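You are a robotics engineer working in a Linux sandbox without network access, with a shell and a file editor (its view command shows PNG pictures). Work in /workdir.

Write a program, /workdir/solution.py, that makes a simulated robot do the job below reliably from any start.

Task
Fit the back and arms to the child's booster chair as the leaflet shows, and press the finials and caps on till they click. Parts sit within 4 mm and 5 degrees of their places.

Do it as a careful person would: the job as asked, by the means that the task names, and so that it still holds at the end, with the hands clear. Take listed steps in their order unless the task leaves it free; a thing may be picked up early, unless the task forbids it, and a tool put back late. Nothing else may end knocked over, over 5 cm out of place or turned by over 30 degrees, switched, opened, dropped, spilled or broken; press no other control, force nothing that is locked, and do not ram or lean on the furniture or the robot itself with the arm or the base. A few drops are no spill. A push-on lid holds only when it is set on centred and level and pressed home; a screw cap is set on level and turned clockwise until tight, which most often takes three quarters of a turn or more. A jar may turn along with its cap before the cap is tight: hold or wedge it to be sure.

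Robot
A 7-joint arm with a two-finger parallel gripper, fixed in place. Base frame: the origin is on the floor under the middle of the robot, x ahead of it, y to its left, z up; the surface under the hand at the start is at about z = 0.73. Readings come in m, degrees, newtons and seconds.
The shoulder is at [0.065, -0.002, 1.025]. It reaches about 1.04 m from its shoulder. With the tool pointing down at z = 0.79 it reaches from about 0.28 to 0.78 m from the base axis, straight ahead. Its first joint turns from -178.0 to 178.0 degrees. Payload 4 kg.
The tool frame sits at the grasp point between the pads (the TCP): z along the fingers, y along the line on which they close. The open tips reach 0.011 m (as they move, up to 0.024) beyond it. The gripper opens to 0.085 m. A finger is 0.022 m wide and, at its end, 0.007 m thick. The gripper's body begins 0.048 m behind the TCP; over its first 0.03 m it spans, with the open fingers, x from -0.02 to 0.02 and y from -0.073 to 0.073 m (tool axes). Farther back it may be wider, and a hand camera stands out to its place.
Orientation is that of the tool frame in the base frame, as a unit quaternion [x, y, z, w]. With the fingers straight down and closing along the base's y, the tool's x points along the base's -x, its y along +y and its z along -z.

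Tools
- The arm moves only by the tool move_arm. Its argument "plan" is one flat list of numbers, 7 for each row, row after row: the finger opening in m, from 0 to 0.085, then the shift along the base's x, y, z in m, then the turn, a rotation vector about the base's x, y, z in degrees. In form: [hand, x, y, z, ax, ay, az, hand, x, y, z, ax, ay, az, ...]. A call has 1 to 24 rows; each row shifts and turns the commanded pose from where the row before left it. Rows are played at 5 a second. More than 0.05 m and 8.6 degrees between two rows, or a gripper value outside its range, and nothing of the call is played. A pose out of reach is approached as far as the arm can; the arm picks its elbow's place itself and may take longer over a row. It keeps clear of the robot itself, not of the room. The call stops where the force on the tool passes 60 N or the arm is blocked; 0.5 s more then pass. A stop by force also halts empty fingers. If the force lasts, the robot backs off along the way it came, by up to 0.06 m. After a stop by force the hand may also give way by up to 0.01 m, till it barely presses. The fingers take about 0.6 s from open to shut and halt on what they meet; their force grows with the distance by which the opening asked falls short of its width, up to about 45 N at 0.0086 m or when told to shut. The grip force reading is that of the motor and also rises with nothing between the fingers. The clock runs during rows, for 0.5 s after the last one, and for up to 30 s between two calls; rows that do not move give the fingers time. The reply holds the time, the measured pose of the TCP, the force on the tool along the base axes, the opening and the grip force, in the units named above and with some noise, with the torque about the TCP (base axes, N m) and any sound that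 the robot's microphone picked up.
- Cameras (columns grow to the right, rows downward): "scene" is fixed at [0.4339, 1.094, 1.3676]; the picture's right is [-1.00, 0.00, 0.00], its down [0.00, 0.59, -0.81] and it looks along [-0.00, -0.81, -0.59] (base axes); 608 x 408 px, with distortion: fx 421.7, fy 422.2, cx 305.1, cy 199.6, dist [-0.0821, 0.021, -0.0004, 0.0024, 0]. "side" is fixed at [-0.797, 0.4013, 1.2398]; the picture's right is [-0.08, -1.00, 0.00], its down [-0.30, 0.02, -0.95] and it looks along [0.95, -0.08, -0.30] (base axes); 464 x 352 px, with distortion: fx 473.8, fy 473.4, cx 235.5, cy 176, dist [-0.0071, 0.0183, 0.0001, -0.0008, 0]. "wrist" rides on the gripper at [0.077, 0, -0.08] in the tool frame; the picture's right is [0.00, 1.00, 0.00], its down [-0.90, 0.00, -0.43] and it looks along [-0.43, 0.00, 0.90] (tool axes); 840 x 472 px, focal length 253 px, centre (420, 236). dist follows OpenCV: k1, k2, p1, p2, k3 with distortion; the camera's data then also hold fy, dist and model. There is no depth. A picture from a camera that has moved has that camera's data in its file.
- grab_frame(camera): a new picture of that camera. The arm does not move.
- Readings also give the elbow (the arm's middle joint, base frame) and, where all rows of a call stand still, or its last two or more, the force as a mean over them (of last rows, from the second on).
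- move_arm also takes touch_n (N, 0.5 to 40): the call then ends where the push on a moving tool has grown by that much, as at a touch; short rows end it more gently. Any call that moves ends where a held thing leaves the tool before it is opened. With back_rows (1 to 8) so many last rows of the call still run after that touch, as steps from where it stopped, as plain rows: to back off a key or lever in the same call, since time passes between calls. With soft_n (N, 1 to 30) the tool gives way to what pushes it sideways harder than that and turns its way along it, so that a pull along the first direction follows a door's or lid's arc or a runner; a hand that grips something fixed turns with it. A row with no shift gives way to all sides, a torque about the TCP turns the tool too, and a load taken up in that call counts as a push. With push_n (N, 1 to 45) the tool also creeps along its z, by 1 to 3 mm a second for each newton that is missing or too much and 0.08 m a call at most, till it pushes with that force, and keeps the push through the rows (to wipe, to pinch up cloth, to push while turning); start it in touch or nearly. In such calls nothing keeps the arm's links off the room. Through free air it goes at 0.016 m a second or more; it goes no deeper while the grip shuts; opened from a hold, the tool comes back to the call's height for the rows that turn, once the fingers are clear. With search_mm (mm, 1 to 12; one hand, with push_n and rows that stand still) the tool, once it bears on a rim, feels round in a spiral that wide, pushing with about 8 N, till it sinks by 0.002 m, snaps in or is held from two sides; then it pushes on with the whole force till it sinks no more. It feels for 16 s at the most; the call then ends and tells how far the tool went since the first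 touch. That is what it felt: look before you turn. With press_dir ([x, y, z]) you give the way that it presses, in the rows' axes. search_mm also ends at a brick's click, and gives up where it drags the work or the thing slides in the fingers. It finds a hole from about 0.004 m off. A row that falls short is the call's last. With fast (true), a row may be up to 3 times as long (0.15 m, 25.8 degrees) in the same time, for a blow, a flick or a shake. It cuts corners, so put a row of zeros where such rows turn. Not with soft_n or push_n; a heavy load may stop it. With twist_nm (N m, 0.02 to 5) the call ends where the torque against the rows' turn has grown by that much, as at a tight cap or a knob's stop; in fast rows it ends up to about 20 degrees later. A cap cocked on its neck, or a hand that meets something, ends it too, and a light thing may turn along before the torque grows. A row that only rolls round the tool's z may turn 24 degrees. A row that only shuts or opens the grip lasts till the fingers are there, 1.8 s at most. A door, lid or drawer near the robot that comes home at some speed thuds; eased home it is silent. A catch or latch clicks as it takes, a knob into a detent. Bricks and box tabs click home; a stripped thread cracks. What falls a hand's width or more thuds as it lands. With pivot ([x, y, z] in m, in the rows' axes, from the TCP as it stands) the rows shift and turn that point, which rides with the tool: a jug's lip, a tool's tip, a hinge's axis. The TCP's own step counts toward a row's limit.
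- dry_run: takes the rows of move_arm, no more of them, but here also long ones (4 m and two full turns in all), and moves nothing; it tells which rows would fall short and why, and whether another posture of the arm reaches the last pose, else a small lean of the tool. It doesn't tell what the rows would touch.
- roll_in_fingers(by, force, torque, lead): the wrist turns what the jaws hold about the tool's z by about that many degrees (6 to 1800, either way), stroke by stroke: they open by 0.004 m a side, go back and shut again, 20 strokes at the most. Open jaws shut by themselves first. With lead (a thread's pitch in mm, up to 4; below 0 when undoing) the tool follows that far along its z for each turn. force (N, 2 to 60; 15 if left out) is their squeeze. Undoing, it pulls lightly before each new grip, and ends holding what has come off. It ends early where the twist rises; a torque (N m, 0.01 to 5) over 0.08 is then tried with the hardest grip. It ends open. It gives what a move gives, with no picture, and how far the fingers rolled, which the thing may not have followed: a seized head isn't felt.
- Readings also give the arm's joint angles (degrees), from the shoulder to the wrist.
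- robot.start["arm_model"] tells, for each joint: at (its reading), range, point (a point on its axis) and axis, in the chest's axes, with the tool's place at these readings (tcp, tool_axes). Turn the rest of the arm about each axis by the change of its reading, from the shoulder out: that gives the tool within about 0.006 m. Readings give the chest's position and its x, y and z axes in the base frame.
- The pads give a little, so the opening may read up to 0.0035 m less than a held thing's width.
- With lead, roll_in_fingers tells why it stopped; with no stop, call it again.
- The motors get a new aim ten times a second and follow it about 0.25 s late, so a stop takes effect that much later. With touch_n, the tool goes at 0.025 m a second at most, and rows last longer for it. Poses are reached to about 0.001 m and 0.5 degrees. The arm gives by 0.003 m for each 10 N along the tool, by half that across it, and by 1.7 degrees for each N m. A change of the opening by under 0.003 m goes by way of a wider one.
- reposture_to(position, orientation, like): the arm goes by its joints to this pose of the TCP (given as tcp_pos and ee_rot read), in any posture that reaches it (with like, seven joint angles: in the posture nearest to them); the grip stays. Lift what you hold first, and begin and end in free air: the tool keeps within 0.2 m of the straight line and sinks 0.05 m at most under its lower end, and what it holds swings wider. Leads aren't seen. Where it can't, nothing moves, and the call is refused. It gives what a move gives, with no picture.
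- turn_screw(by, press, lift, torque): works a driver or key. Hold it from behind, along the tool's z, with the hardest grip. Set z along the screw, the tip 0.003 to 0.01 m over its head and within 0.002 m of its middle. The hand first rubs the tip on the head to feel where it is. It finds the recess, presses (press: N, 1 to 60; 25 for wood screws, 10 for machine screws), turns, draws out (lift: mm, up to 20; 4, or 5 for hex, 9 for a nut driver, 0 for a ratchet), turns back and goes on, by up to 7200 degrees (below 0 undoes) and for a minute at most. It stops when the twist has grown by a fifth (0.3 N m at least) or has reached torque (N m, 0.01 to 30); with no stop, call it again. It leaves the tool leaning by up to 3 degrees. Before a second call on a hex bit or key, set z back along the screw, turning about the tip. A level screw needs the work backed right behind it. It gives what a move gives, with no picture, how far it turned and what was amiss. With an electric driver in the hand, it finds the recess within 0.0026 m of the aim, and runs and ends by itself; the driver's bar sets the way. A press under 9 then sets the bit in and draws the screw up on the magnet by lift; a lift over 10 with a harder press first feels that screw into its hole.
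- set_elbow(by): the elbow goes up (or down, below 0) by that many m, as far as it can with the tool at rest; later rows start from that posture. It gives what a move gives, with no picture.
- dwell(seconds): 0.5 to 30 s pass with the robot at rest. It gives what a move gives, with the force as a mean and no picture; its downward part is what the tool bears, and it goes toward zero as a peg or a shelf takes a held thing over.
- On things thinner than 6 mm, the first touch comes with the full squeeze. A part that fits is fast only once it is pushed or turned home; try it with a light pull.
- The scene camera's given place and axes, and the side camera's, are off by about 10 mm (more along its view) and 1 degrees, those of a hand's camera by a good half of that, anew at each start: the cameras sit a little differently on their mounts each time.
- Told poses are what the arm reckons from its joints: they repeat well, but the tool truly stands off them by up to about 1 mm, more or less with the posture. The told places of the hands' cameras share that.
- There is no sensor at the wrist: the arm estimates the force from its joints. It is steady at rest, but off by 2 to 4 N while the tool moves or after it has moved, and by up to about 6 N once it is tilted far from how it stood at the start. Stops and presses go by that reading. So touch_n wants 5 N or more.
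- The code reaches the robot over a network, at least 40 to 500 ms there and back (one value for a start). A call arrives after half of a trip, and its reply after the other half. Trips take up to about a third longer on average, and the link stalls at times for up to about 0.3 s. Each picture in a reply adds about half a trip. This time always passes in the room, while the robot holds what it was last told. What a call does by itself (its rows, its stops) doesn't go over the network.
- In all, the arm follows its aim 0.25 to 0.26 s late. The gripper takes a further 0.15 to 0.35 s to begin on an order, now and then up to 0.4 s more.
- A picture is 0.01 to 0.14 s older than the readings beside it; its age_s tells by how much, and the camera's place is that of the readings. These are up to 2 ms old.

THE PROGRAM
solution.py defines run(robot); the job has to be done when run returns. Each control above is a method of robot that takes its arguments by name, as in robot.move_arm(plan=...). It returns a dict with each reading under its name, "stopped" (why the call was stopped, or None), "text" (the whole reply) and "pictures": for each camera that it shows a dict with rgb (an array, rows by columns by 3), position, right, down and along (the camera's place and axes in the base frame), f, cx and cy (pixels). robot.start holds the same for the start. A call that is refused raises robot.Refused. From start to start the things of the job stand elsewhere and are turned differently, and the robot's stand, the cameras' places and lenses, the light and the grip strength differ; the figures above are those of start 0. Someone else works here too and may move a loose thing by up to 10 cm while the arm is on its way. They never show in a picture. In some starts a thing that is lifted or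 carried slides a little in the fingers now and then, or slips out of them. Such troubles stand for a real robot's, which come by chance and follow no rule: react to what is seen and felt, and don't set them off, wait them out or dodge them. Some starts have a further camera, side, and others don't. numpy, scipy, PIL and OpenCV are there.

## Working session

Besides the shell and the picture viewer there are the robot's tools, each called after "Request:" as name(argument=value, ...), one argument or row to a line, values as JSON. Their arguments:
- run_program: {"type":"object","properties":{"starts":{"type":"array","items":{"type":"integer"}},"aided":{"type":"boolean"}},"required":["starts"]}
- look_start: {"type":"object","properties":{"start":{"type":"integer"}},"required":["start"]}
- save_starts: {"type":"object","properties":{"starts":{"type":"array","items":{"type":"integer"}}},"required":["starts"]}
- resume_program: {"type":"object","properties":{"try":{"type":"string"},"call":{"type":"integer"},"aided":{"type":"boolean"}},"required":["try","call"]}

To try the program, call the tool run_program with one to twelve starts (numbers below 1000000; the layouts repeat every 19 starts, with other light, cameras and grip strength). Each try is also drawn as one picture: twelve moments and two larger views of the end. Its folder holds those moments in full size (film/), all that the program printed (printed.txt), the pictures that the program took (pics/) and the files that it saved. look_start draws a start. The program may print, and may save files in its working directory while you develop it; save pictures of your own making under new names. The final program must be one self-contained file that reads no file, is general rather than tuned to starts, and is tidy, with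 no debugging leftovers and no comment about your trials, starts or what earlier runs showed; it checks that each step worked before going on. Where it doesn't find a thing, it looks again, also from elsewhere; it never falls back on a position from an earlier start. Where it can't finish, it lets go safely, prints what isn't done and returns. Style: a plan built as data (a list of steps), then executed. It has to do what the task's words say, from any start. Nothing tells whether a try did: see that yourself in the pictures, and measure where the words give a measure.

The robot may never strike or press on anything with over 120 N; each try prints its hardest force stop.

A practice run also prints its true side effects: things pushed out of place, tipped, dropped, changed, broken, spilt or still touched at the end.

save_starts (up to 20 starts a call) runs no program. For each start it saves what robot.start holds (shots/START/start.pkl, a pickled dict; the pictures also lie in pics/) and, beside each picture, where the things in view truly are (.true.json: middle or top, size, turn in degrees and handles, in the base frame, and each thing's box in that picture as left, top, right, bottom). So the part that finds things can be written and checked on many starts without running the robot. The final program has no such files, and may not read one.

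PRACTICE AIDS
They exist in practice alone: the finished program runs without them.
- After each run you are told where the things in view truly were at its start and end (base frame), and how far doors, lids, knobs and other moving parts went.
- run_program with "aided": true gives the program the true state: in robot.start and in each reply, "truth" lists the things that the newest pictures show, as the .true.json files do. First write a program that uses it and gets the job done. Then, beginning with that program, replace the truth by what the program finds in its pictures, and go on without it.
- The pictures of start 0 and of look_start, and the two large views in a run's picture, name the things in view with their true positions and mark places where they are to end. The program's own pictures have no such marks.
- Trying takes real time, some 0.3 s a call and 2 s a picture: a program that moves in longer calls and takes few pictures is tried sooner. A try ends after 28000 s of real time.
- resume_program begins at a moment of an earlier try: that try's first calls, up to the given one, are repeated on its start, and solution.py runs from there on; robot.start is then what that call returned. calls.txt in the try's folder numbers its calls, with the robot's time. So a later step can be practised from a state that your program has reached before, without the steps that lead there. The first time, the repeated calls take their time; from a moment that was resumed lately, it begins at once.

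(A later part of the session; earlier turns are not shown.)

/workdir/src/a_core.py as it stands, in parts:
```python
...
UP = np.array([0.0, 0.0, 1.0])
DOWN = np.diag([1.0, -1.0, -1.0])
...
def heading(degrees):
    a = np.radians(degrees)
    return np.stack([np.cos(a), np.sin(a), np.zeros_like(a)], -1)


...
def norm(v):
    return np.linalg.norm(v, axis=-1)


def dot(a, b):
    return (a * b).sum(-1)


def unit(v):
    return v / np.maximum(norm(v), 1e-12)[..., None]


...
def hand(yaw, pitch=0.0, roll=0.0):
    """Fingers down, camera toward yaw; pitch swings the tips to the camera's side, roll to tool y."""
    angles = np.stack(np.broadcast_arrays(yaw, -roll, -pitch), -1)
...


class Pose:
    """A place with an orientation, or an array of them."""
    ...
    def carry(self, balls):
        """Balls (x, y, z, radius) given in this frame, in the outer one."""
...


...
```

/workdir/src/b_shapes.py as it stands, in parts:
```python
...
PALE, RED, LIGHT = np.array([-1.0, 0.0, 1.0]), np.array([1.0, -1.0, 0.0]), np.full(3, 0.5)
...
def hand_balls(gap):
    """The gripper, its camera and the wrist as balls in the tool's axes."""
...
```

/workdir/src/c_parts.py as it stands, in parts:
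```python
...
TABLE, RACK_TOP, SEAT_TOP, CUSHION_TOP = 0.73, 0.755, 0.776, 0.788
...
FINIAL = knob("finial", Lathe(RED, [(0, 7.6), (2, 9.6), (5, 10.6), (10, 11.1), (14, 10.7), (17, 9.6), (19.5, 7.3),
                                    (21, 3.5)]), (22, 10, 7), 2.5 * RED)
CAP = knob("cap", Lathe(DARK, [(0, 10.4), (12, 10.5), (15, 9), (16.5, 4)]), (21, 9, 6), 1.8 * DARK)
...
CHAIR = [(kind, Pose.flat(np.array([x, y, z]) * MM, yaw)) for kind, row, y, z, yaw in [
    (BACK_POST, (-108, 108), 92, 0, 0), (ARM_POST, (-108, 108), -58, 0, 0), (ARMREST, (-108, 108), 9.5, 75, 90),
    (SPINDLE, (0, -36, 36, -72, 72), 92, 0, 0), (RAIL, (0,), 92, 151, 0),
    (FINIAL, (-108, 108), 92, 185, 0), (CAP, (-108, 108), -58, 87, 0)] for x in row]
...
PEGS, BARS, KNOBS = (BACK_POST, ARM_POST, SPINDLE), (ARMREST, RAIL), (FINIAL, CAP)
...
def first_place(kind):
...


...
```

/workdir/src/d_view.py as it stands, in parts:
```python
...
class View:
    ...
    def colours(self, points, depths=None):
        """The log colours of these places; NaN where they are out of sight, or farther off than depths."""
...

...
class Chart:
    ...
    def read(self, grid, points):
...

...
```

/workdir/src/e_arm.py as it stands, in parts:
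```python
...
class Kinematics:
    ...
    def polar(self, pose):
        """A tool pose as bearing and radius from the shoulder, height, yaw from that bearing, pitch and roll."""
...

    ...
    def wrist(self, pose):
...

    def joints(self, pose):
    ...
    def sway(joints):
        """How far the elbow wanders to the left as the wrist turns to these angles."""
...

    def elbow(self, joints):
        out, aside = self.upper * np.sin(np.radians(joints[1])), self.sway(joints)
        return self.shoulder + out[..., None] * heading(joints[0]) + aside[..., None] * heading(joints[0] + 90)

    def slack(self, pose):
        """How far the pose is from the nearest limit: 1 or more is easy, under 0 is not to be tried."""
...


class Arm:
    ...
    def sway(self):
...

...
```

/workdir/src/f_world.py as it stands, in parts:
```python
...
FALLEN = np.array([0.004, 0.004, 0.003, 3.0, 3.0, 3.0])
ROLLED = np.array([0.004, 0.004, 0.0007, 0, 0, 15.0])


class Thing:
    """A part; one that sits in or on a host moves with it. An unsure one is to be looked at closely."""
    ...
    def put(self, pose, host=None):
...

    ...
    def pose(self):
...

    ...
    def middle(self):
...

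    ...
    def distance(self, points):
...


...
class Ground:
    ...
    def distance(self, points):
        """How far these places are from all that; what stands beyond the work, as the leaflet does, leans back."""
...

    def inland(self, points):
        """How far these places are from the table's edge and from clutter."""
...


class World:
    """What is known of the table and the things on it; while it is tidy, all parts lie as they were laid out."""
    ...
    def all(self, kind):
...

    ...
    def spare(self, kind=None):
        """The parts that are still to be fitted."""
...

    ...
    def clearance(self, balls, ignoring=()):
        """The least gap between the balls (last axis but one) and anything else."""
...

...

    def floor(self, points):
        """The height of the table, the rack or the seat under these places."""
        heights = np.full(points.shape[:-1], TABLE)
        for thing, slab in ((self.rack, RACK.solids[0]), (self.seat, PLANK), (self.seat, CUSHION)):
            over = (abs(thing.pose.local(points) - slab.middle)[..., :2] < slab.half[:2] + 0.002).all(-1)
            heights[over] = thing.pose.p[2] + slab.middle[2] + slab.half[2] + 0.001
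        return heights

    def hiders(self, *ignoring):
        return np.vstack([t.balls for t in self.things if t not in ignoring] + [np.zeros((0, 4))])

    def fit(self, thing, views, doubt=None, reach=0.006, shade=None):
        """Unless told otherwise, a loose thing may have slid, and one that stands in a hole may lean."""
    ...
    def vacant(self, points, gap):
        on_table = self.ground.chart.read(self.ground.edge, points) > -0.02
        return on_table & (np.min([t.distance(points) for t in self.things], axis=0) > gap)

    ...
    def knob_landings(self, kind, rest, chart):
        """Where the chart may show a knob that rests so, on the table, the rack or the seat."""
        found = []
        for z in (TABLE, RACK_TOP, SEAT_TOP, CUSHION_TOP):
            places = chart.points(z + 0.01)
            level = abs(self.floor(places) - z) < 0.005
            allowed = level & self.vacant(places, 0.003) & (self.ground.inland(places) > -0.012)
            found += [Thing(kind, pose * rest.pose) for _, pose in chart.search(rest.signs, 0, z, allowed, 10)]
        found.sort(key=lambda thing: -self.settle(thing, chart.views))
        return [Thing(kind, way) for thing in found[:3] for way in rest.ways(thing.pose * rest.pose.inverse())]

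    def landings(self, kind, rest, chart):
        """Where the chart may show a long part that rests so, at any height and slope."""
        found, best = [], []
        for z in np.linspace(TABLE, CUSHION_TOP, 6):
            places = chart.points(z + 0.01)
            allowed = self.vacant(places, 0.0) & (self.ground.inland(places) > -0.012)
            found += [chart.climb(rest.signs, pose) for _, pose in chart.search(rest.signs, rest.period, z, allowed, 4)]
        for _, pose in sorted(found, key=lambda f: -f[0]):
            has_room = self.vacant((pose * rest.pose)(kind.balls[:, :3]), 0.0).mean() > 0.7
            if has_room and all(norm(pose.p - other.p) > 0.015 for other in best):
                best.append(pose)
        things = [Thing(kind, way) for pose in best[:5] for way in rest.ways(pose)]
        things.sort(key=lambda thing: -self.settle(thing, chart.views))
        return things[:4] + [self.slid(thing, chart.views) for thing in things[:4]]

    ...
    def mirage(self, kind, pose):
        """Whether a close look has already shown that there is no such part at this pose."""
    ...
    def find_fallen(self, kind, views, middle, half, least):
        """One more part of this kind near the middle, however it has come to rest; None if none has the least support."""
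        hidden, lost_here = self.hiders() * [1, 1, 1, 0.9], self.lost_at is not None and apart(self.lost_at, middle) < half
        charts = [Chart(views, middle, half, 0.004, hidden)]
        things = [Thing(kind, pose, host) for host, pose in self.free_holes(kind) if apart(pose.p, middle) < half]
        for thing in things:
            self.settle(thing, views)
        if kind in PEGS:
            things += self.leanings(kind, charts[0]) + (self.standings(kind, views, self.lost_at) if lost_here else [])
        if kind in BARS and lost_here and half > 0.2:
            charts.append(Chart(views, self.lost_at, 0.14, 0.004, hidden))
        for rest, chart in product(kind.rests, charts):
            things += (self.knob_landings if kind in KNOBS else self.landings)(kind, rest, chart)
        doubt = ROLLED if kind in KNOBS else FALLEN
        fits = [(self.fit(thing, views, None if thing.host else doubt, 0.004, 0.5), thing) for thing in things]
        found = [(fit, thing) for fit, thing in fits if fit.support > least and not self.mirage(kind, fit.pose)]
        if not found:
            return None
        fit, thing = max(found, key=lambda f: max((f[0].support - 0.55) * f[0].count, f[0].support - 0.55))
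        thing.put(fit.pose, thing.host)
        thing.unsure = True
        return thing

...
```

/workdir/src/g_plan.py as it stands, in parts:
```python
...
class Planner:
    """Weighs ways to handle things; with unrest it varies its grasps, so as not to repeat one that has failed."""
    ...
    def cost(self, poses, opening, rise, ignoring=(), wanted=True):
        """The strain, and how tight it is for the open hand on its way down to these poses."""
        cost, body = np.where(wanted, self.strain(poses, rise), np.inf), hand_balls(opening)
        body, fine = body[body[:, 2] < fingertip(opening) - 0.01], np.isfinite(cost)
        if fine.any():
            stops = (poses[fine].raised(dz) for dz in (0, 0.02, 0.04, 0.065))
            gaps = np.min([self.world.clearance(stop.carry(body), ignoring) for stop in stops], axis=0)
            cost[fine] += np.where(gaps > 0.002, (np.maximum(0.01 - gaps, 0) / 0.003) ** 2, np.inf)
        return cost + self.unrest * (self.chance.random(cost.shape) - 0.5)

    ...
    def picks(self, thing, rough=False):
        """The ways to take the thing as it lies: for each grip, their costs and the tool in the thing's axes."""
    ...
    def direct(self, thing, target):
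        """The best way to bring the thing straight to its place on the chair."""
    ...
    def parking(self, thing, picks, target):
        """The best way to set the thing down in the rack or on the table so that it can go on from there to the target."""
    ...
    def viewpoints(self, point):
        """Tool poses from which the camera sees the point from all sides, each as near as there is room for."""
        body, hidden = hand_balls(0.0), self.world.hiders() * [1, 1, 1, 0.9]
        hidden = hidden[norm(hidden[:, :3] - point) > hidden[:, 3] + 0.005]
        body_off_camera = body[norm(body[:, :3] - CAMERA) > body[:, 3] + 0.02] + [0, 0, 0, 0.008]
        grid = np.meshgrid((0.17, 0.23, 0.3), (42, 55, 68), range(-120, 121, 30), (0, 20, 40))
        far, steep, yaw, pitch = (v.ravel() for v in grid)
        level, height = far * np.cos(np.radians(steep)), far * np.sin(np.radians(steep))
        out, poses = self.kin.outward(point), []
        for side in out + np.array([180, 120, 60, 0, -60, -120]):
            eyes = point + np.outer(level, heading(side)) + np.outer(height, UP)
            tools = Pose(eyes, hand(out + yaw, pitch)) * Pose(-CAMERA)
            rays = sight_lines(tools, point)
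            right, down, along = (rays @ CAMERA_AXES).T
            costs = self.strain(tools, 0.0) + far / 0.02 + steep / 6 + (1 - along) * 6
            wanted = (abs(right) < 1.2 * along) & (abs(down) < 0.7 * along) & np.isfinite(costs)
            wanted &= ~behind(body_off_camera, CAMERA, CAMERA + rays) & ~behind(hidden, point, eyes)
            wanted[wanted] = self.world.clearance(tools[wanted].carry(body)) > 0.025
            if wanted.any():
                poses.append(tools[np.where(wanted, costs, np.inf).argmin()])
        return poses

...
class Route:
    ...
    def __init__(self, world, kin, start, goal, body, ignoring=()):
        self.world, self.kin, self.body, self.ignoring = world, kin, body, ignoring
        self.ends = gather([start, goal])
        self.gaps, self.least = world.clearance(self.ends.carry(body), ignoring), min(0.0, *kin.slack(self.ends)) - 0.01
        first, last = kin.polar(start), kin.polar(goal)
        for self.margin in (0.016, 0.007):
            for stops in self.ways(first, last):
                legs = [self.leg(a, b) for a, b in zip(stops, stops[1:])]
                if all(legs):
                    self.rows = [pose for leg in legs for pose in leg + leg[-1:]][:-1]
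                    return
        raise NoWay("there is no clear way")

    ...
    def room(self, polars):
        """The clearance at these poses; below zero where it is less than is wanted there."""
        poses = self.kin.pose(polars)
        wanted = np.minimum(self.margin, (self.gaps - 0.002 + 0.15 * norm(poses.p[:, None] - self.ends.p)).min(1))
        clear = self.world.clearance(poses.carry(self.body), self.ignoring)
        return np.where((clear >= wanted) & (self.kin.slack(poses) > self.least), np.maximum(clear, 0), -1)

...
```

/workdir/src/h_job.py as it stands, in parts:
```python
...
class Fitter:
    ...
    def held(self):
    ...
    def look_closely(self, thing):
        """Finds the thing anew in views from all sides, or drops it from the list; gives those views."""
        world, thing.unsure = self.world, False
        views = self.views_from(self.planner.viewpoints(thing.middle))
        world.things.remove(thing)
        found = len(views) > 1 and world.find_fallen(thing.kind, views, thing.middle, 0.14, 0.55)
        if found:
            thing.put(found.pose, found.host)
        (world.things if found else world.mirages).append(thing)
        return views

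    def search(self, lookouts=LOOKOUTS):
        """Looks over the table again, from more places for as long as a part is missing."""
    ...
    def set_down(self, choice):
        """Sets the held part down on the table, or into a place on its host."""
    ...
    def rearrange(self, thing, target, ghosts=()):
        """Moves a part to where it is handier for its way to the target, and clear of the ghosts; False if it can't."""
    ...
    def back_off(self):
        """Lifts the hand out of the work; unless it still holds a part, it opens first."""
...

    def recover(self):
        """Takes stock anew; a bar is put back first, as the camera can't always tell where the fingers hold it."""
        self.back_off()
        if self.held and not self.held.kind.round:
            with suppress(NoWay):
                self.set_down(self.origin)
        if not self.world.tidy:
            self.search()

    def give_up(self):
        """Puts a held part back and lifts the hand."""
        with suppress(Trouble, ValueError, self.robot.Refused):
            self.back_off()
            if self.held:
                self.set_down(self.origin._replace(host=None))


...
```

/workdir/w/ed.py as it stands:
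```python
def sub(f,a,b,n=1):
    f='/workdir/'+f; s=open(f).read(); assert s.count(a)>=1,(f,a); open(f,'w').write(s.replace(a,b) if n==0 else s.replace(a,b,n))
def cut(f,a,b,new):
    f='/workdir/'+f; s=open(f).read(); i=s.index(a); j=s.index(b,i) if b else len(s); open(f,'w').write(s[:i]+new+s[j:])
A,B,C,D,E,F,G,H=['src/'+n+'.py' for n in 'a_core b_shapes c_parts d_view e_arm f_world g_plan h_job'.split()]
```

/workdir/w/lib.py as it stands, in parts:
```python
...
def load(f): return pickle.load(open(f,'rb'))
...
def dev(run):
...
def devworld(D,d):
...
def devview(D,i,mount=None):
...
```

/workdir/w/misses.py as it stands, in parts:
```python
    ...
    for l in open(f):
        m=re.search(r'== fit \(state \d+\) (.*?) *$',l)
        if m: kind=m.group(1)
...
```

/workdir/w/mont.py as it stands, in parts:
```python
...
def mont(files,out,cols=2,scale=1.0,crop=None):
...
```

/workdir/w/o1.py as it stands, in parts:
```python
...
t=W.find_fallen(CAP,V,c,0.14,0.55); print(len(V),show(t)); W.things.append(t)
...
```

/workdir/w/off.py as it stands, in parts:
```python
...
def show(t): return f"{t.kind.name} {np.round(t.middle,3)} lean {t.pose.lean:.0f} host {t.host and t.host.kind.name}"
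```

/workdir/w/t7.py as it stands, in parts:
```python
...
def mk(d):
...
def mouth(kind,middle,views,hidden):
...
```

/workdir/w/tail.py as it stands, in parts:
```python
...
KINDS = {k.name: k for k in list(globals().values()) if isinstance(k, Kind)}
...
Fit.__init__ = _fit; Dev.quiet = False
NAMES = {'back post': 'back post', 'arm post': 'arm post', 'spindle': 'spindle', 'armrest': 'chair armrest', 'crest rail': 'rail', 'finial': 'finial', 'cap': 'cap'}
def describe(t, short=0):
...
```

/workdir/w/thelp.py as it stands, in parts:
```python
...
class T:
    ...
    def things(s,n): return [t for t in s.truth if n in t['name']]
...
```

View /workdir/w/a.png

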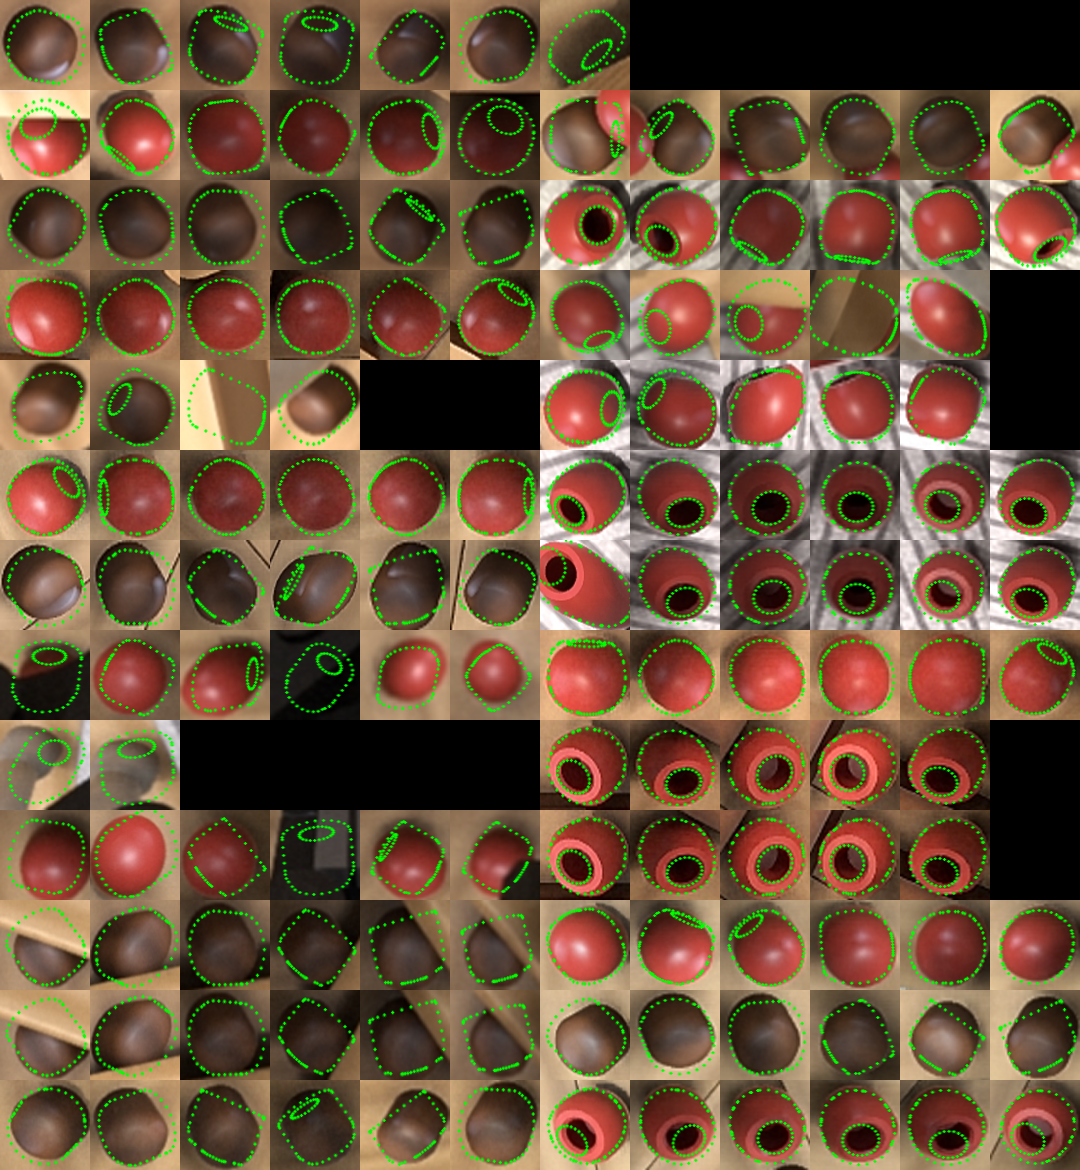

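```bash
cd /workdir/w; python - <<'E'
from ed import *
sub(F,'''    def landings(self, kind, rest, chart):''','''    def find_mouth(self, thing, views):
        """Turns a knob about its middle so that its mouth lies on the dark spot that the views show, if there is one."""
        tilt, yaw = (v.ravel() for v in np.meshgrid(range(70, 181, 10), range(0, 360, 10)))
        poses = Pose(np.tile(thing.middle, (len(yaw), 1)), hand(yaw, tilt) @ DOWN) * Pose(-thing.kind.middle)
        rings = np.vstack([radius * heading(np.arange(0, 360, 45)) for radius in (0.003, 0.0068)])
        points, total, weight = poses.carry(np.pad(rings, ((0, 0), (0, 1))))[..., :3], 0, 0.3
        for view in views:
            hole, lip = (np.sort(half, 1) for half in np.split(view.colours(points) @ LIGHT, 2, axis=1))
            facing = np.maximum(dot(unit(poses.p - view.pose.p), poses.R[..., 2]) - 0.2, 0) * np.isfinite(hole + lip).all(1)
            total, weight = total + facing * np.nan_to_num(lip[:, 2] - hole[:, -3]), weight + facing
        if (total / weight).max() > 0.25:
            thing.put(poses[(total / weight).argmax()])
            thing.put(self.fit(thing, views, TUMBLED, 0.002, 0.5).pose)

    def landings(self, kind, rest, chart):''')
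sub(F,"ROLLED = np.array([0.004, 0.004, 0.0007, 0, 0, 15.0])\n","ROLLED = np.array([0.004, 0.004, 0.0007, 0, 0, 15.0])\nTUMBLED = np.array([0.002, 0.002, 0.002, 6.0, 6.0, 6.0])\n")
sub(H,'''            thing.put(found.pose, found.host)
''','''            thing.put(found.pose, found.host)
            if thing.kind in KNOBS:
                world.find_mouth(thing, views)
''')
E
cat > t8.py <<'E'
from t7 import *
for d in load('knobs.pkl'):
    kind=KINDS[d['name']]; V=[mk(v) for v in d['views']]; t=Thing(kind,Pose(d['p'],d['R'])); W=World(); W.find_mouth(t,V)
    if d['true'] or t.pose.lean>1: print(d['a'],'true',d['true'],'was',round(Pose(d['p'],d['R']).lean),'now',round(t.pose.lean),t.middle.round(4))
E
python t8.py; cat off.py o1.py; ls ../runs/055_start261/pics | wc -l; grep -n "grab" ../runs/055_start261/calls.txt | tail -3
```

```text
052_start255:37:cap true None was 180 now 180 [0.1314 0.5442 0.7373]
052_start255:42:cap true None was 90 now 90 [0.2683 0.4735 0.7866]
052_start255:56:cap true None was 90 now 90 [0.1325 0.5446 0.7404]
062_start268:145:cap true None was 90 now 90 [0.3827 0.6113 0.7404]
062_start269:119:finial true 112 was 90 now 114 [0.4469 0.3238 0.8002]
062_start273:116:finial true 87 was 90 now 90 [0.6543 0.1499 0.7988]
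062_start273:137:finial true 180 was 180 now 178 [0.6492 0.1507 0.7985]
062_start273:144:finial true 180 was 0 now 175 [0.6383 0.1369 0.7986]
062_start274:99:finial true 180 was 180 now 178 [0.2487 0.7203 0.7407]
062_start274:126:finial true 180 was 180 now 176 [0.2488 0.7202 0.7409]
062_start275:124:finial true 180 was 0 now 178 [0.187  0.5135 0.7415]
from lib import *
def pic(run,n):
    d=json.load(open(f'/workdir/runs/{run}/pics/{n:03d}_wrist.json')); d['rgb']=cv2.imread(f'/workdir/runs/{run}/pics/{n:03d}_wrist.png')[...,::-1].copy(); return d
def numbers(run): return [int(os.path.basename(f)[:-10]) for f in sorted(glob.glob(f'/workdir/runs/{run}/pics/*_wrist.png'))]
def tool_of(d):
    R=Rotation.from_matrix(np.column_stack([d['right'],d['down'],d['along']])).as_matrix()@CAMERA_AXES.T
    return Pose(np.array(d['position'])-R@CAMERA,R)
def oview(run,n,W,gap=0.0):
    d=pic(run,n); v=View(d,W.mount,tool_of(d).carry(hand_balls(gap))); v.rgb=d['rgb']; v.n=n; return v
def oworld(run,fitted=0):
    s=run.split('start')[1]; kin=Kinematics(load(f'/workdir/shots/{s}/start.pkl')); W=World()
    N=sorted(n for n in numbers(run) if n>3); views=[oview(run,n,W) for n in N[:5]]
    seat=tool_of(pic(run,N[4])).p*[1,1,0]+UP*SEAT_TOP
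    assert W.find_seat(Chart(views[1:3],seat,0.25,0.005)) and W.calibrate(views)
    assert W.find_rack(Chart(views,W.seat.pose.p,0.52,0.004))
    views.append(oview(run,N[5],W,0.085)); W.ground=Ground(views[:5],W.things,kin.shoulder); W.calibrate(views); W.take_stock(views)
    W.ground=Ground(views,W.things,kin.shoulder); kin.walls=W.ground.walls; W.tidy=False
    for kind,place in CHAIR[:fitted]:
        t=W.spare(kind)[0]; t.put(W.seat.pose*place,W.seat); t.fitted=True
    return W,kin
def show(t): return f"{t.kind.name} {np.round(t.middle,3)} lean {t.pose.lean:.0f} host {t.host and t.host.kind.name}"
from off import *
run='055_start261'; W,kin=oworld(run,15); P=Planner(W,kin)
print([show(t) for t in W.spare()], show(W.seat))
N=sorted(numbers(run)); W.things.remove(W.spare()[0])
c=np.array([0.416,0.216,0.738]); V=[]
for n in N[-14:]:
    v=oview(run,n,W); px=v.pixels(c); d=norm(v.pose.p-c)
    if d<0.32 and 20<px[0]<820 and 20<px[1]<450: V.append(v)
t=W.find_fallen(CAP,V,c,0.14,0.55); print(len(V),show(t)); W.things.append(t)
mont([draw(v,[(CAP,t.pose)],size=(200,200),pad=14) for v in V]+[cv2.resize(v.rgb[int(v.pixels(c)[1])-25:int(v.pixels(c)[1])+25,int(v.pixels(c)[0])-25:int(v.pixels(c)[0])+25,::-1],(200,200),interpolation=cv2.INTER_CUBIC) for v in V],'a.png',cols=len(V))
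target=W.seat.pose*CHAIR[15][1]
print('direct',P.direct(t,target).cost); picks=P.picks(t,True); print([(g.rough,c.min()) for g,c,*_ in picks]); print('park',P.parking(t,picks,target).cost)
print('radius',apart(t.middle,kin.shoulder), 'inland',W.ground.inland(t.middle), 'dist',W.ground.distance(t.middle+0.02*UP))
t.put(Pose(at_height(t.middle,TABLE))); print('upright direct',P.direct(t,target).cost)
pickle.dump((W,kin),open('o261.pkl','wb')) if 0 else 0
568
719:719 1250.5 s grab_frame
721:721 1252.3 s grab_frame
723:723 1255.6 s grab_frame
```

```bash
cd /workdir/w; python - <<'E'
s=open('o1.py').read().split("mont(")[0]+'''
from t7 import mouth
print(mouth(CAP,t.middle,V,None)[0]); W.find_mouth(t,V); print(show(t))
'''
open('o8.py','w').write(s)
E
python o8.py | tail -3; sed -n '/state 123)/,/state 124)/p' ../runs/062_start274/dev.txt | cut -c1-200; for s in 268 271; do echo "### $s";  awk '/== fit .*cap/{f=1} f' ../runs/062_start$s/dev.txt | grep "==\|!!\|FORCED\|find_\|PIC" | cut -c1-110 | awk '/PIC/{p=p" "$(NF-1);next}{if(p)print "   pics"p;p="";print}' | grep -v "find_rack\|set_down\|lower\|press\|let_go" | head -42; done
```

```text
6 cap [0.414 0.217 0.738] lean 180 host None
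1.391915877179439
cap [0.415 0.217 0.738] lean 177 host None
[428 931.7] == take (state 123) cost 22.0 finial 2 None
[429 939.6]   move 15  [0.7333 0.9314] [69 22 42  0] F [-2.6, -0.3, 0.4] T [0.0, -0.53, -0.54] gap 36.7 elb -86
[430 942.3]   set_ 0 {'by': 0.15} [0.7336 0.9319] [69 22 42  0] F [-0.3, 1.4, -2.2] T [0.05, -0.27, -0.26] gap 36.7 elb -21 out of reach, approached as far as the arm can: row 1
[431 945.3]   move 9  [0.7371 0.822 ] [74 60 60  0] F [-1.7, -0.2, 3.1] T [-0.22, -0.55, -0.39] gap 36.7 elb -86
[432 945.3] PIC 148 wrist
[432 945.3]     fit finial 1 sup 0.69 ends 0.63 n 51 [-1.2 -0.2 -0.   0.   0.   0. ] lean 180.0
[433 947.2]   move 1  [0.7382 0.8186] [74 61 60  0] F [-1.8, -0.7, 0.7] T [0.05, -0.55, -0.4] gap 36.7 elb -81
[434 951.3]   move 14 {'touch_n': 9.0} [0.7526 0.7852] [74 61 60  3] F [-3.0, -0.9, 1.1] T [0.03, -0.74, -0.64] gap 36.7 elb -78 the forearm leant on something, up to 39 N hardest press of base, trunk
[434 951.3] !!  take the hand met something on its way to the finial
[434 951.3] !!  rearrange the hand met something on its way to the finial
[434 951.3] !!  fit the hand met something on its way to the finial
[434 951.3] == recover (state 124)
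### 268
[368 675.6] == fit (state 116) cap 
[368 675.6] == take (state 117) cost 1.5 cap 0 None
   pics 128
[373 685.2] !!  take the cap is not between the fingers
[373 685.2] !!  fit the cap is not between the fingers
[373 685.2] == recover (state 118)
[375 688.1] == search (state 119)
   pics 129 130 131 132 133
[385 702.1]     find_fallen cap [0.226 0.313 0.738] lean 0 None TRUE e386 t0
[385 702.1] == look_closely (state 120) cap
   pics 134 135 136 137 138 139
[402 731.4]     find_fallen cap [0.226 0.312 0.739] lean 0 None TRUE e386 t0
[402 731.4] == fit (state 121) cap 
[402 731.4] == take (state 122) cost 0.4 cap 0 None
   pics 140
   pics 141 142
[417 757.0] == verify (state 127) cap
   pics 143
[418 757.0] == fit (state 128) cap 
[418 757.0] == take (state 129) cost 2.2 cap 0 None
   pics 144
[424 768.4]    FORCED DROP
[425 772.8] !!  fit forced drop
[425 772.8] == recover (state 131)
[427 775.6] == search (state 132)
   pics 145 146 147 148 149
[437 786.2]     find_fallen cap [0.114 0.758 0.738] lean 0 None TRUE e488 t0
[437 786.2] == look_closely (state 133) cap
   pics 150 151 152 153 154
[450 807.4]     find_fallen None
   pics 155 156 157 158
[459 818.2]     find_fallen cap [0.228 0.934 0.741] lean 90 None TRUE e594 t0
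[459 818.2] == look_closely (state 134) cap
   pics 159 160 161
[465 832.4]     find_fallen None
   pics 162 163 164 165 166
[475 845.8]     find_fallen cap [0.216 0.496 0.784] lean 0 None TRUE e226 t0
[475 845.8] == look_closely (state 135) cap
   pics 167 168 169 170 171
[486 872.7]     find_fallen None
[486 872.7] == fit (state 136) cap 
[486 872.7] !!  fit no cap was found
### 271
[422 716.4] == fit (state 129) cap 
[422 716.4] == take (state 130) cost 1.5 cap 0 None
   pics 138
   pics 139 140
[436 739.6] == verify (state 135) cap
   pics 141
[437 739.6] == fit (state 136) cap 
[437 739.6] == take (state 137) cost 1.5 cap 0 None
   pics 142
[443 751.5]    FORCED DROP
[444 755.6] !!  fit forced drop
[444 755.6] == recover (state 139)
[446 758.8] == search (state 140)
   pics 143 144 145 146 147
[456 771.6]     find_fallen cap [0.218 0.79  0.74 ] lean 90 None TRUE e297 t0
[456 771.6] == look_closely (state 141) cap
   pics 148 149 150 151 152
[466 788.0]     find_fallen None
   pics 153 154 155 156
[475 800.0]     find_fallen cap [0.515 0.484 0.787] lean 90 None TRUE e184 t0
[475 800.0] == look_closely (state 142) cap
   pics 157 158 159 160
[483 820.7]     find_fallen None
   pics 161 162 163 164 165
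[493 833.7]     find_fallen cap [0.335 0.983 0.739] lean 0 None TRUE e425 t0
[493 833.7] == look_closely (state 143) cap
   pics 166
[495 843.5] == fit (state 144) cap 
[495 843.5] !!  fit no cap was found
[495 843.5] == recover (state 145)
[497 847.4] == search (state 146)
   pics 167 168 169 170 171
[507 861.0]     find_fallen None
   pics 172 173 174 175
[515 874.6]     find_fallen cap [0.348 0.913 0.74 ] lean 90 None TRUE e358 t0
[515 874.6] == look_closely (state 147) cap
   pics 176 177 178
[521 889.4]     find_fallen None
   pics 179 180 181 182 183
[531 903.2]     find_fallen cap [0.184 0.828 0.738] lean 180 None TRUE e345 t0
[531 903.2] == look_closely (state 148) cap
   pics 184 185 186 187 188
```

```bash
cd /workdir/w; grep "^\[434\|^\[467" ../runs/062_start274/dev.txt | head -1 | cut -c120-; cat > t9.py <<'E'
from lib import *
D=dev('062_start274')
for st in (124,131):
    W=devworld(D,D['states'][st]); K=W.kin; tool=W.arm.pose
    w=K.wrist(tool)+K.shoulder; q=K.joints(tool); e=K.elbow(q); e[2]=K.shoulder[2]+K.upper*np.cos(np.radians(q[1]))
    print('tool',K.tool,'wrist',w.round(3),'elbow',e.round(3),q.round())
    for s in (0,0.04,0.08,0.12,0.16):
        p=w+s*unit(e-w); d=[(round(float(t.distance(p)),3),t.kind.name) for t in W.things]; print(s,sorted(d)[:2],round(float(W.ground.distance(p[None])[0]),3))
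    print(W.clearance(tool.carry(hand_balls(0.037)),W.all(FINIAL)[:0]))
E
python t9.py; python - <<'E'
import cv2,numpy as np,glob
ims=[cv2.imread(f'/workdir/runs/062_start{s}/film.png')[600:,:640] for s in (268,271)]
cv2.imwrite('b.png',np.hstack(ims))
E
python pv.py 062_start268 145,146,148,157 nothing 2>/dev/null || python - <<'E'
from lib import *
ims=[]
for run,P in (('062_start268',(144,145,147,157)),('062_start271',(142,143,145,155))):
    D=dev(run); ims+=[cv2.resize(devview(D,j)[0].rgb[...,::-1],(700,393)) for j in P]
cv2.imwrite('a.png',np.vstack([np.hstack(ims[k:k+2]) for k in range(0,8,2)]))
E
```

```text
7 elb -78 the forearm leant on something, up to 39 N hardest press of base, trunk or arm so far: 62 N stops so far: 1 stopped in row 14: the arm was blocked (forearm on something outside); the commanded pose is now the measured one
tool 0.3095011631642118 wrist [0.457 0.527 0.939] elbow [0.402 0.253 1.128] [ 53.  76.   0.  51. -70.  65. 123.]
0 [(0.089, 'crest rail'), (0.097, 'spindle')] 0.209
0.04 [(0.063, 'crest rail'), (0.075, 'spindle')] 0.231
0.08 [(0.044, 'crest rail'), (0.064, 'spindle')] 0.254
0.12 [(0.047, 'crest rail'), (0.07, 'spindle')] 0.276
0.16 [(0.068, 'crest rail'), (0.077, 'back post')] 0.299
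0.013591107130872065
tool 0.3095011631642118 wrist [0.455 0.525 0.955] elbow [0.398 0.251 1.142] [ 53.  74.   0.  52. -69.  66. 122.]
0 [(0.087, 'crest rail'), (0.097, 'spindle')] 0.225
0.04 [(0.063, 'crest rail'), (0.08, 'spindle')] 0.248
0.08 [(0.052, 'crest rail'), (0.075, 'spindle')] 0.27
0.12 [(0.062, 'crest rail'), (0.085, 'spindle')] 0.292
0.16 [(0.084, 'crest rail'), (0.09, 'back post')] 0.314
0.027838640602879144
```

View /workdir/w/a.png

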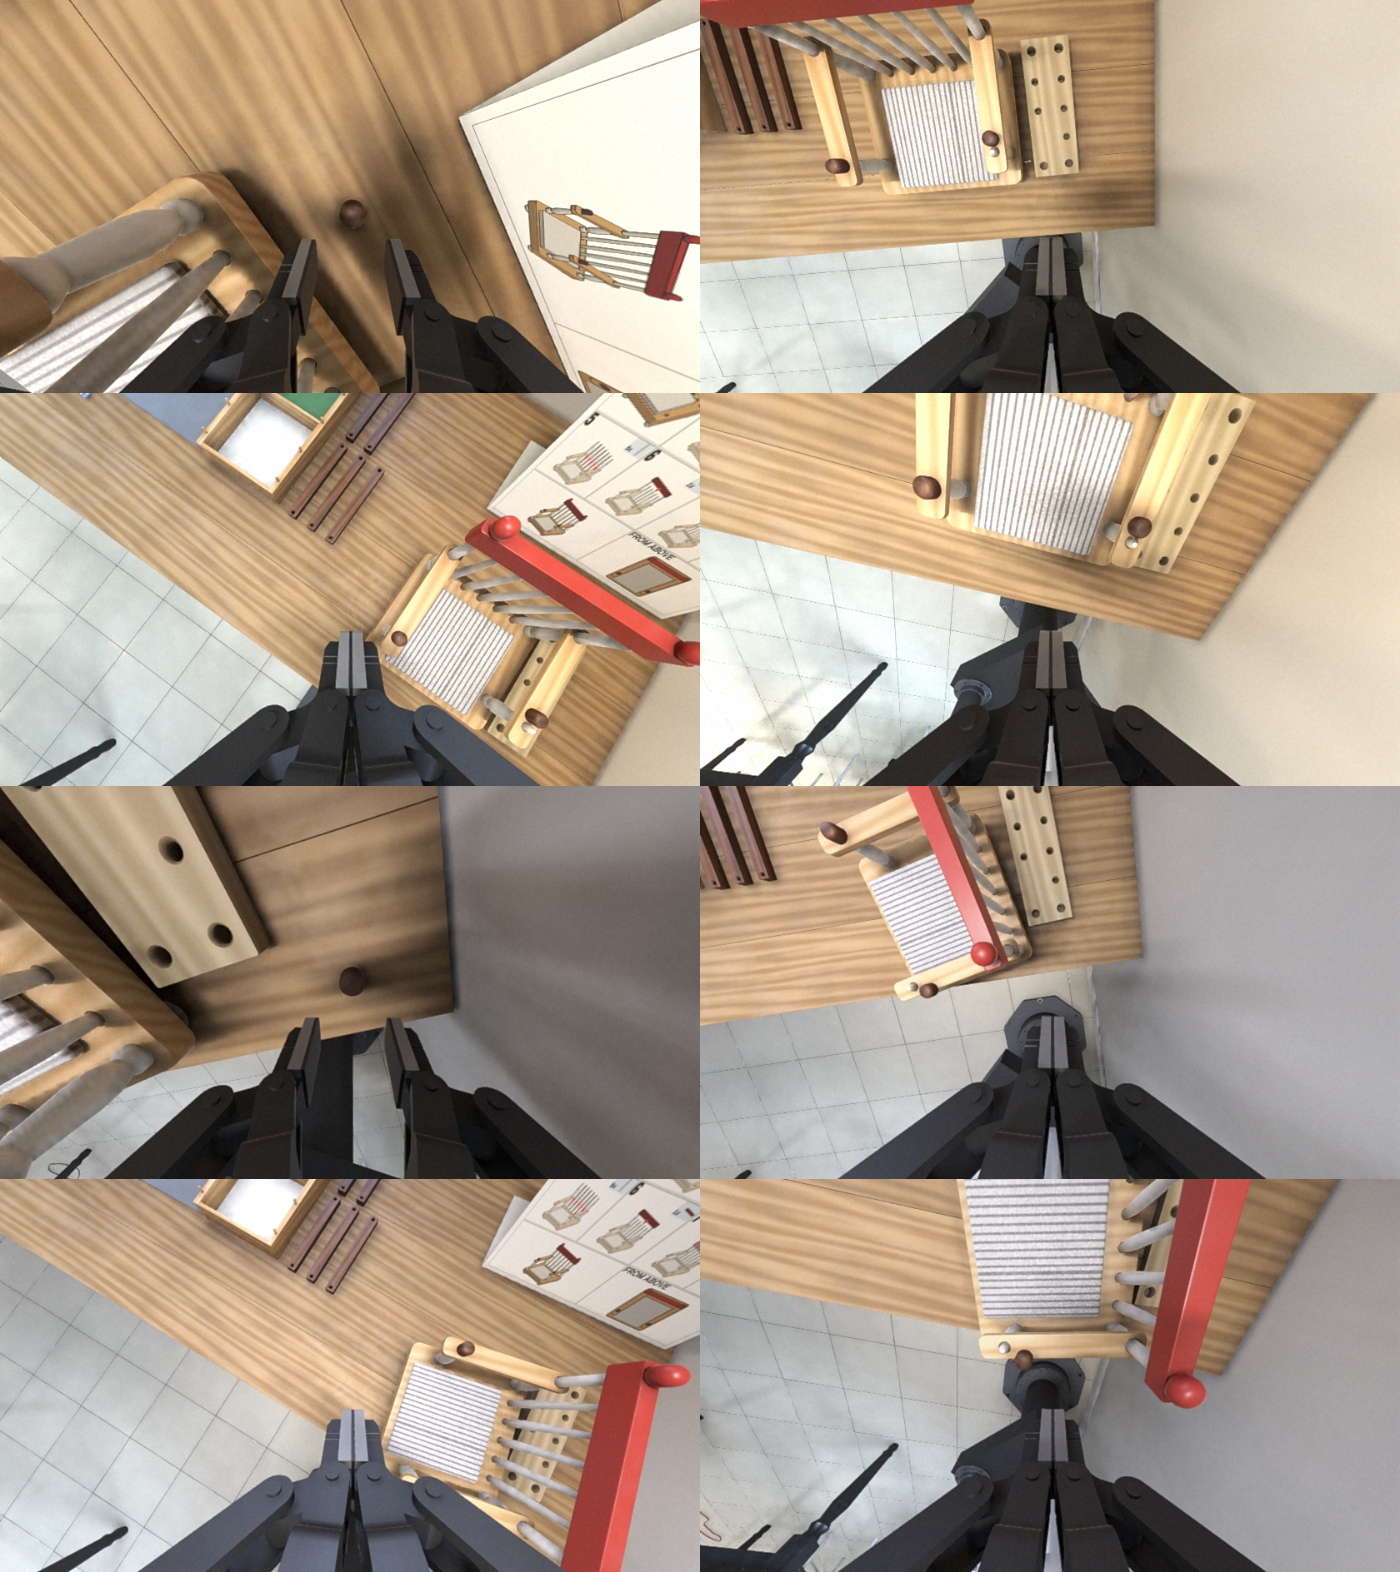

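```bash
cd /workdir/w; python - <<'E'
from ed import *
cut(F,"    def floor(self, points):","    def hiders(",'''    def floor(self, points):
        """The height of what is under these places: the table, the rack, the seat or a bar of the chair."""
        heights = np.full(points.shape[:-1], TABLE)
        for thing in [self.rack, self.seat] + [t for t in self.things if t.fitted and t.kind in BARS]:
            for slab in thing.kind.solids:
                local = thing.pose.local(points) - slab.middle
                over = (abs(local[..., :2]) < slab.half[:2] + 0.002).all(-1) & (local[..., 2] > -slab.half[2] - 0.02)
                heights[over] = thing.pose.p[2] + slab.top[2] + 0.001
        return heights

''')
sub(F,'''on the table, the rack or the seat."""
        found = []
        for z in (TABLE, RACK_TOP, SEAT_TOP, CUSHION_TOP):
            places = chart.points(z + 0.01)
            level = abs(self.floor(places) - z) < 0.005
            allowed = level & self.vacant(places, 0.003) & (self.ground.inland(places) > -0.012)
''','''on the table, the rack or the chair."""
        found = []
        for z in (TABLE, RACK_TOP, SEAT_TOP, CUSHION_TOP, *(SEAT_TOP + first_place(knob).p[2] for knob in KNOBS)):
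            places = chart.points(z + 0.01)
            allowed = (abs(self.floor(places) - z) < 0.005) & self.vacant(places, 0.003)
            allowed &= (self.ground.inland(places) > -0.012) | (z > TABLE)
''')
sub(F,'''        on_table = self.ground.chart.read(self.ground.edge, points) > -0.02
''','''        on_table = (self.ground.chart.read(self.ground.edge, points) > -0.02) | (self.floor(points) > TABLE)
''')
sub(E,'''        out, aside = self.upper * np.sin(np.radians(joints[1])), self.sway(joints)
        return self.shoulder + out[..., None] * heading(joints[0]) + aside[..., None] * heading(joints[0] + 90)
''','''        lift, aside = np.radians(joints[1])[..., None], self.sway(joints)[..., None] * heading(joints[0] + 90)
        return self.shoulder + self.upper * (np.sin(lift) * heading(joints[0]) + np.cos(lift) * UP) + aside

    def carry(self, pose, body):
        """The hand (body, as balls in the tool's axes) at this pose, together with the lower forearm."""
        wrist = self.shoulder + self.wrist(pose)
        along = unit(self.elbow(self.joints(pose)) - wrist)
        centres = wrist[..., None, :] + np.linspace(0.04, 0.2, 5)[:, None] * along[..., None, :]
        return np.concatenate([pose.carry(body), np.insert(centres, 3, 0.047, axis=-1)], -2)
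''')
sub(G,"self.world.clearance(stop.carry(body), ignoring) for stop","self.world.clearance(self.kin.carry(stop, body), ignoring) for stop")
sub(G,"self.world.clearance(tools[wanted].carry(body)) > 0.025","self.world.clearance(self.kin.carry(tools[wanted], body)) > 0.025")
sub(G,'''        self.gaps, self.least = world.clearance(self.ends.carry(body), ignoring), min(0.0, *kin.slack(self.ends)) - 0.01
''','''        self.gaps = world.clearance(kin.carry(self.ends, body), ignoring)
        self.least = min(0.0, *kin.slack(self.ends)) - 0.01
''')
sub(G,"clear = self.world.clearance(poses.carry(self.body), self.ignoring)","clear = self.world.clearance(self.kin.carry(poses, self.body), self.ignoring)")
cut(H,"    def recover(self):","    def give_up(",'''    def recover(self):
        """Takes stock anew; a bar or a knob is set down, as the camera can't always tell how the fingers hold it."""
        self.back_off()
        if self.held and self.held.kind in BARS:
            with suppress(NoWay):
                self.set_down(self.origin)
        if not self.world.tidy:
            self.search()
        if (held := self.held) and held.kind in KNOBS:
            with suppress(NoWay):
                self.rearrange(held, self.world.seat.pose * first_place(held.kind))
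                self.look_closely(held)

''')
E
cat > t10.py <<'E'
from lib import *
for run,st,P in (('062_start268',132,range(145,150)),('062_start271',140,range(143,148))):
    D=dev(run); V=[devview(D,j)[0] for j in P]; W=devworld(D,D['states'][st]); W.things=[t for t in W.things if not (t.kind is CAP and not t.fitted)]
    t0=time.time(); t=W.find_fallen(CAP,V,W.seat.pose.p,0.52,0.45); print(t.middle.round(3),round(t.pose.lean),W.seat.pose.local(t.middle).round(3),round(time.time()-t0,1))
    W.things.append(t); Pl=Planner(W,W.kin); print(Pl.direct(t,W.seat.pose*CHAIR[-1][1]).cost, len(Pl.viewpoints(t.middle)))
D=dev('062_start274'); W=devworld(D,D['states'][122]); Pl=Planner(W,W.kin); t=W.spare(FINIAL)[0]
pk=Pl.picks(t,True); print([c.round(1) for g,c,*_ in pk]); c=Pl.parking(t,pk,W.seat.pose*CHAIR[13][1]); print(c.cost, c.grasp and W.kin.polar(t.pose*c.grasp).round(2))
E
python t10.py
```

```text
[0.387 0.376 0.871] 0 [ 0.107 -0.04   0.095] 4.9
1.4626826465494418 6
[0.382 0.583 0.872] 0 [-0.108 -0.058  0.096] 5.1
1.5601431167468267 6
[]
inf None
```

```bash
cd /workdir/w; python - <<'E'
from ed import *
sub(F,'''        found = [(fit, thing) for fit, thing in fits if fit.support > least and not self.mirage(kind, fit.pose)]
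''','''        found = [(fit, thing) for fit, thing in fits if fit.support > least and not self.mirage(kind, fit.pose)
                 and (thing.host or self.vacant(fit.pose([kind.middle]), 0.0)[0])]
''')
E
python t10.py; grep -n "self.vacant(" ../src/*.py | cut -c1-150
```

```text
[0.387 0.376 0.871] 0 [ 0.107 -0.04   0.095] 4.6
1.4626826465494418 6
[0.276 0.378 0.871] 0 [ 0.121 -0.035  0.095] 4.8
1.511464472918606 6
[]
inf None
../src/f_world.py:308:        allowed = self.vacant(places, 0.008) & (self.ground.inland(places) > -0.012)
../src/f_world.py:321:            allowed = (abs(self.floor(places) - z) < 0.005) & self.vacant(places, 0.003)
../src/f_world.py:346:            allowed = self.vacant(places, 0.0) & (self.ground.inland(places) > -0.012)
../src/f_world.py:349:            has_room = self.vacant((pose * rest.pose)(kind.balls[:, :3]), 0.0).mean() > 0.7
../src/f_world.py:373:        points = points[self.vacant(points, 0.002) & (points[:, 2] > self.floor(points))][:2000]
../src/f_world.py:398:        return [Thing(kind, stood(thing.pose.p)) for thing in things if self.vacant(thing.middle, 0.008)][:2]
../src/f_world.py:429:                 and (thing.host or self.vacant(fit.pose([kind.middle]), 0.0)[0])]
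```

```bash
cd /workdir/w; python - <<'E'
from ed import *
sub(F,"self.vacant(fit.pose([kind.middle]), 0.0)[0])]","self.vacant(fit.pose(kind.middle), 0.0))]")
import glob,re,os
out=[]
for f in sorted(glob.glob('/workdir/runs/0[456]*/dev.txt')):
    if not os.path.exists(f[:-3]+'bin'): continue
    kind=None; armed=False
    for l in open(f):
        m=re.search(r'== fit \(state \d+\) (.*?) *$',l)
        if m: kind=m.group(1)
        if '!!  fit' in l and ('slipped' in l or 'forced' in l): armed=True
        m=re.search(r'== search \(state (\d+)\)',l)
        if m and armed: out.append(f"{f.split('/')[-2]}:{m.group(1)}:{kind.replace(' ','_')}"); armed=False
print(len(out)); open('drops.txt','w').write('\n'.join(out))
E
cat > ff3.py <<'E'
from lib import *
for a in open('drops.txt').read().split()[int(sys.argv[1])::int(sys.argv[2])]:
  try:
    run,st,name=a.split(':'); D=dev(run); S=D['states'][int(st)]; nxt=D['states'][int(st)+1]['call']
    idx=[i for i,p in enumerate(D['pics']) if S['call']<p['state']['call']<=nxt][:5]
    V=[devview(D,i)[0] for i in idx]; W=devworld(D,S); kind=KINDS[name.replace('_',' ')]
    old=[t for t in W.things if t.kind is kind]; W.things=[t for t in W.things if not(t.kind is kind and t.unsure)]
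    prev=D['states'][int(st)-1]; W.lost_at=next((Pose(*prev['tool'])(Pose(p,R)(kind.middle)) for n,p,R,h,x in prev['things'] if h=='arm'),None)
    t=W.find_fallen(kind,V,W.seat.pose.p,0.52,0.45)
    key={'armrest':'chair armrest','crest_rail':'rail'}.get(name,name.replace('_',' '))
    T=[u for i in idx for u in D['pics'][i]['truth'] or [] if key in u['name'] and all(norm(u['centre']-o.middle)>0.025 for o in W.all(kind))]
    u=T[-1] if T else None
    print(a,'e',t and u and round(norm(t.middle-u['centre'])*1000),'lean',t and round(t.pose.lean),'true',u and (u['centre'],u['tilt']),flush=True)
  except Exception as e: print(a,repr(e)[:80])
E
(python ff3.py 0 2 > n0.txt & python ff3.py 1 2 > n1.txt; wait); cat n0.txt n1.txt | sort > n.txt; cat n.txt | cut -c1-110
```

```text
50
042_start204:44:armrest e 2 lean 2 true ([0.411, 0.63, 0.736], 0)
043_start205:112:finial e 1 lean 0 true ([0.246, 0.551, 0.741], 0)
043_start205:99:crest_rail e 1 lean 1 true ([0.586, 0.253, 0.747], 0)
044_start213:21:arm_post e 1 lean 91 true ([0.267, 0.495, 0.742], 90)
044_start215:60:armrest e 2 lean 2 true ([0.447, 0.767, 0.736], 0)
044_start215:65:armrest e 1 lean 2 true ([0.447, 0.761, 0.736], 0)
044_start219:38:armrest e 2 lean 2 true ([0.128, 0.58, 0.736], 0)
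046_start224:45:armrest e 436 lean 8 true ([0.441, 0.509, 0.803], 90)
046_start225:90:spindle e 1 lean 74 true ([0.666, 0.438, 0.759], 74)
046_start226:139:finial e 1 lean 0 true ([0.715, 0.037, 0.874], 0)
046_start226:18:back_post e 2 lean 90 true ([0.805, 0.01, 0.742], 90)
046_start226:25:back_post e 2 lean 90 true ([0.803, 0.045, 0.742], 90)
046_start226:42:back_post e 2 lean 110 true ([0.409, -0.039, 0.758], 110)
046_start226:87:spindle e 1 lean 78 true ([0.657, -0.041, 0.78], 78)
046_start227:83:spindle e 2 lean 78 true ([0.484, 0.504, 0.785], 78)
046_start228:42:armrest e 2 lean 23 true ([0.309, 0.493, 0.775], 24)
046_start230:34:armrest e 1 lean 3 true ([0.325, 0.712, 0.736], 0)
051_start242:59:spindle e 1 lean 72 true ([0.562, 0.484, 0.763], 72)
052_start251:42:armrest e 1 lean 1 true ([0.562, 0.487, 0.736], 0)
052_start252:51:armrest e 3 lean 15 true ([0.469, 0.528, 0.787], 164)
052_start253:65:armrest e 900 lean 11 true ([0.677, 0.451, 0.006], 180)
052_start254:106:crest_rail e 1 lean 1 true ([0.703, -0.109, 0.773], 0)
052_start255:35:armrest e 269 lean 82 true ([0.199, 0.508, 0.743], 146)
052_start256:90:crest_rail e 2 lean 89 true ([0.643, 0.495, 0.74], 90)
052_start257:49:armrest e 2 lean 1 true ([0.188, 0.564, 0.736], 0)
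052_start257:97:crest_rail e 5 lean 28 true ([0.47, 0.439, 0.862], 32)
062_start268:132:cap e 1 lean 0 true ([0.387, 0.377, 0.872], 0)
062_start268:42:armrest e 2 lean 1 true ([0.396, 0.436, 0.794], 0)
062_start268:90:crest_rail e 1 lean 85 true ([0.339, 0.493, 0.832], 82)
062_start269:118:finial e 2 lean 90 true ([0.448, 0.324, 0.799], 112)
062_start269:45:armrest e 1 lean 2 true ([0.336, 0.482, 0.748], 0)
062_start269:61:armrest e 482 lean 81 true ([0.391, 0.322, 0.794], 180)
062_start270:100:crest_rail e 1 lean 88 true ([0.675, 0.534, 0.74], 90)
062_start270:109:crest_rail e 3 lean 3 true ([-0.016, 0.669, 0.747], 0)
062_start270:94:crest_rail e 2 lean 88 true ([0.663, 0.458, 0.74], 90)
062_start271:140:cap e None lean 0 true None
062_start271:51:armrest e 3 lean 0 true ([0.359, 0.515, 0.794], 0)
062_start271:64:armrest e 2 lean 27 true ([0.248, 0.512, 0.779], 28)
062_start272:113:finial e 1 lean 0 true ([0.473, 0.452, 0.799], 0)
062_start272:51:armrest e 3 lean 6 true ([0.237, 0.661, 0.736], 0)
062_start273:115:finial e 1 lean 90 true ([0.654, 0.15, 0.799], 87)
062_start273:136:finial e 1 lean 180 true ([0.649, 0.151, 0.798], 180)
062_start273:143:finial e 1 lean 180 true ([0.638, 0.138, 0.798], 180)
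062_start273:53:armrest e 2 lean 3 true ([0.634, 0.319, 0.736], 0)
062_start274:35:armrest e 1 lean 1 true ([0.082, 0.607, 0.736], 180)
062_start274:98:finial e 1 lean 180 true ([0.249, 0.72, 0.74], 180)
062_start275:101:crest_rail e 4 lean 88 true ([0.72, 0.208, 0.74], 90)
062_start275:123:finial e 1 lean 180 true ([0.186, 0.514, 0.74], 180)
062_start275:35:armrest e 356 lean 7 true ([0.108, 0.438, 0.736], 180)
062_start275:52:armrest e 3 lean 3 true ([0.108, 0.438, 0.736], 180)
```

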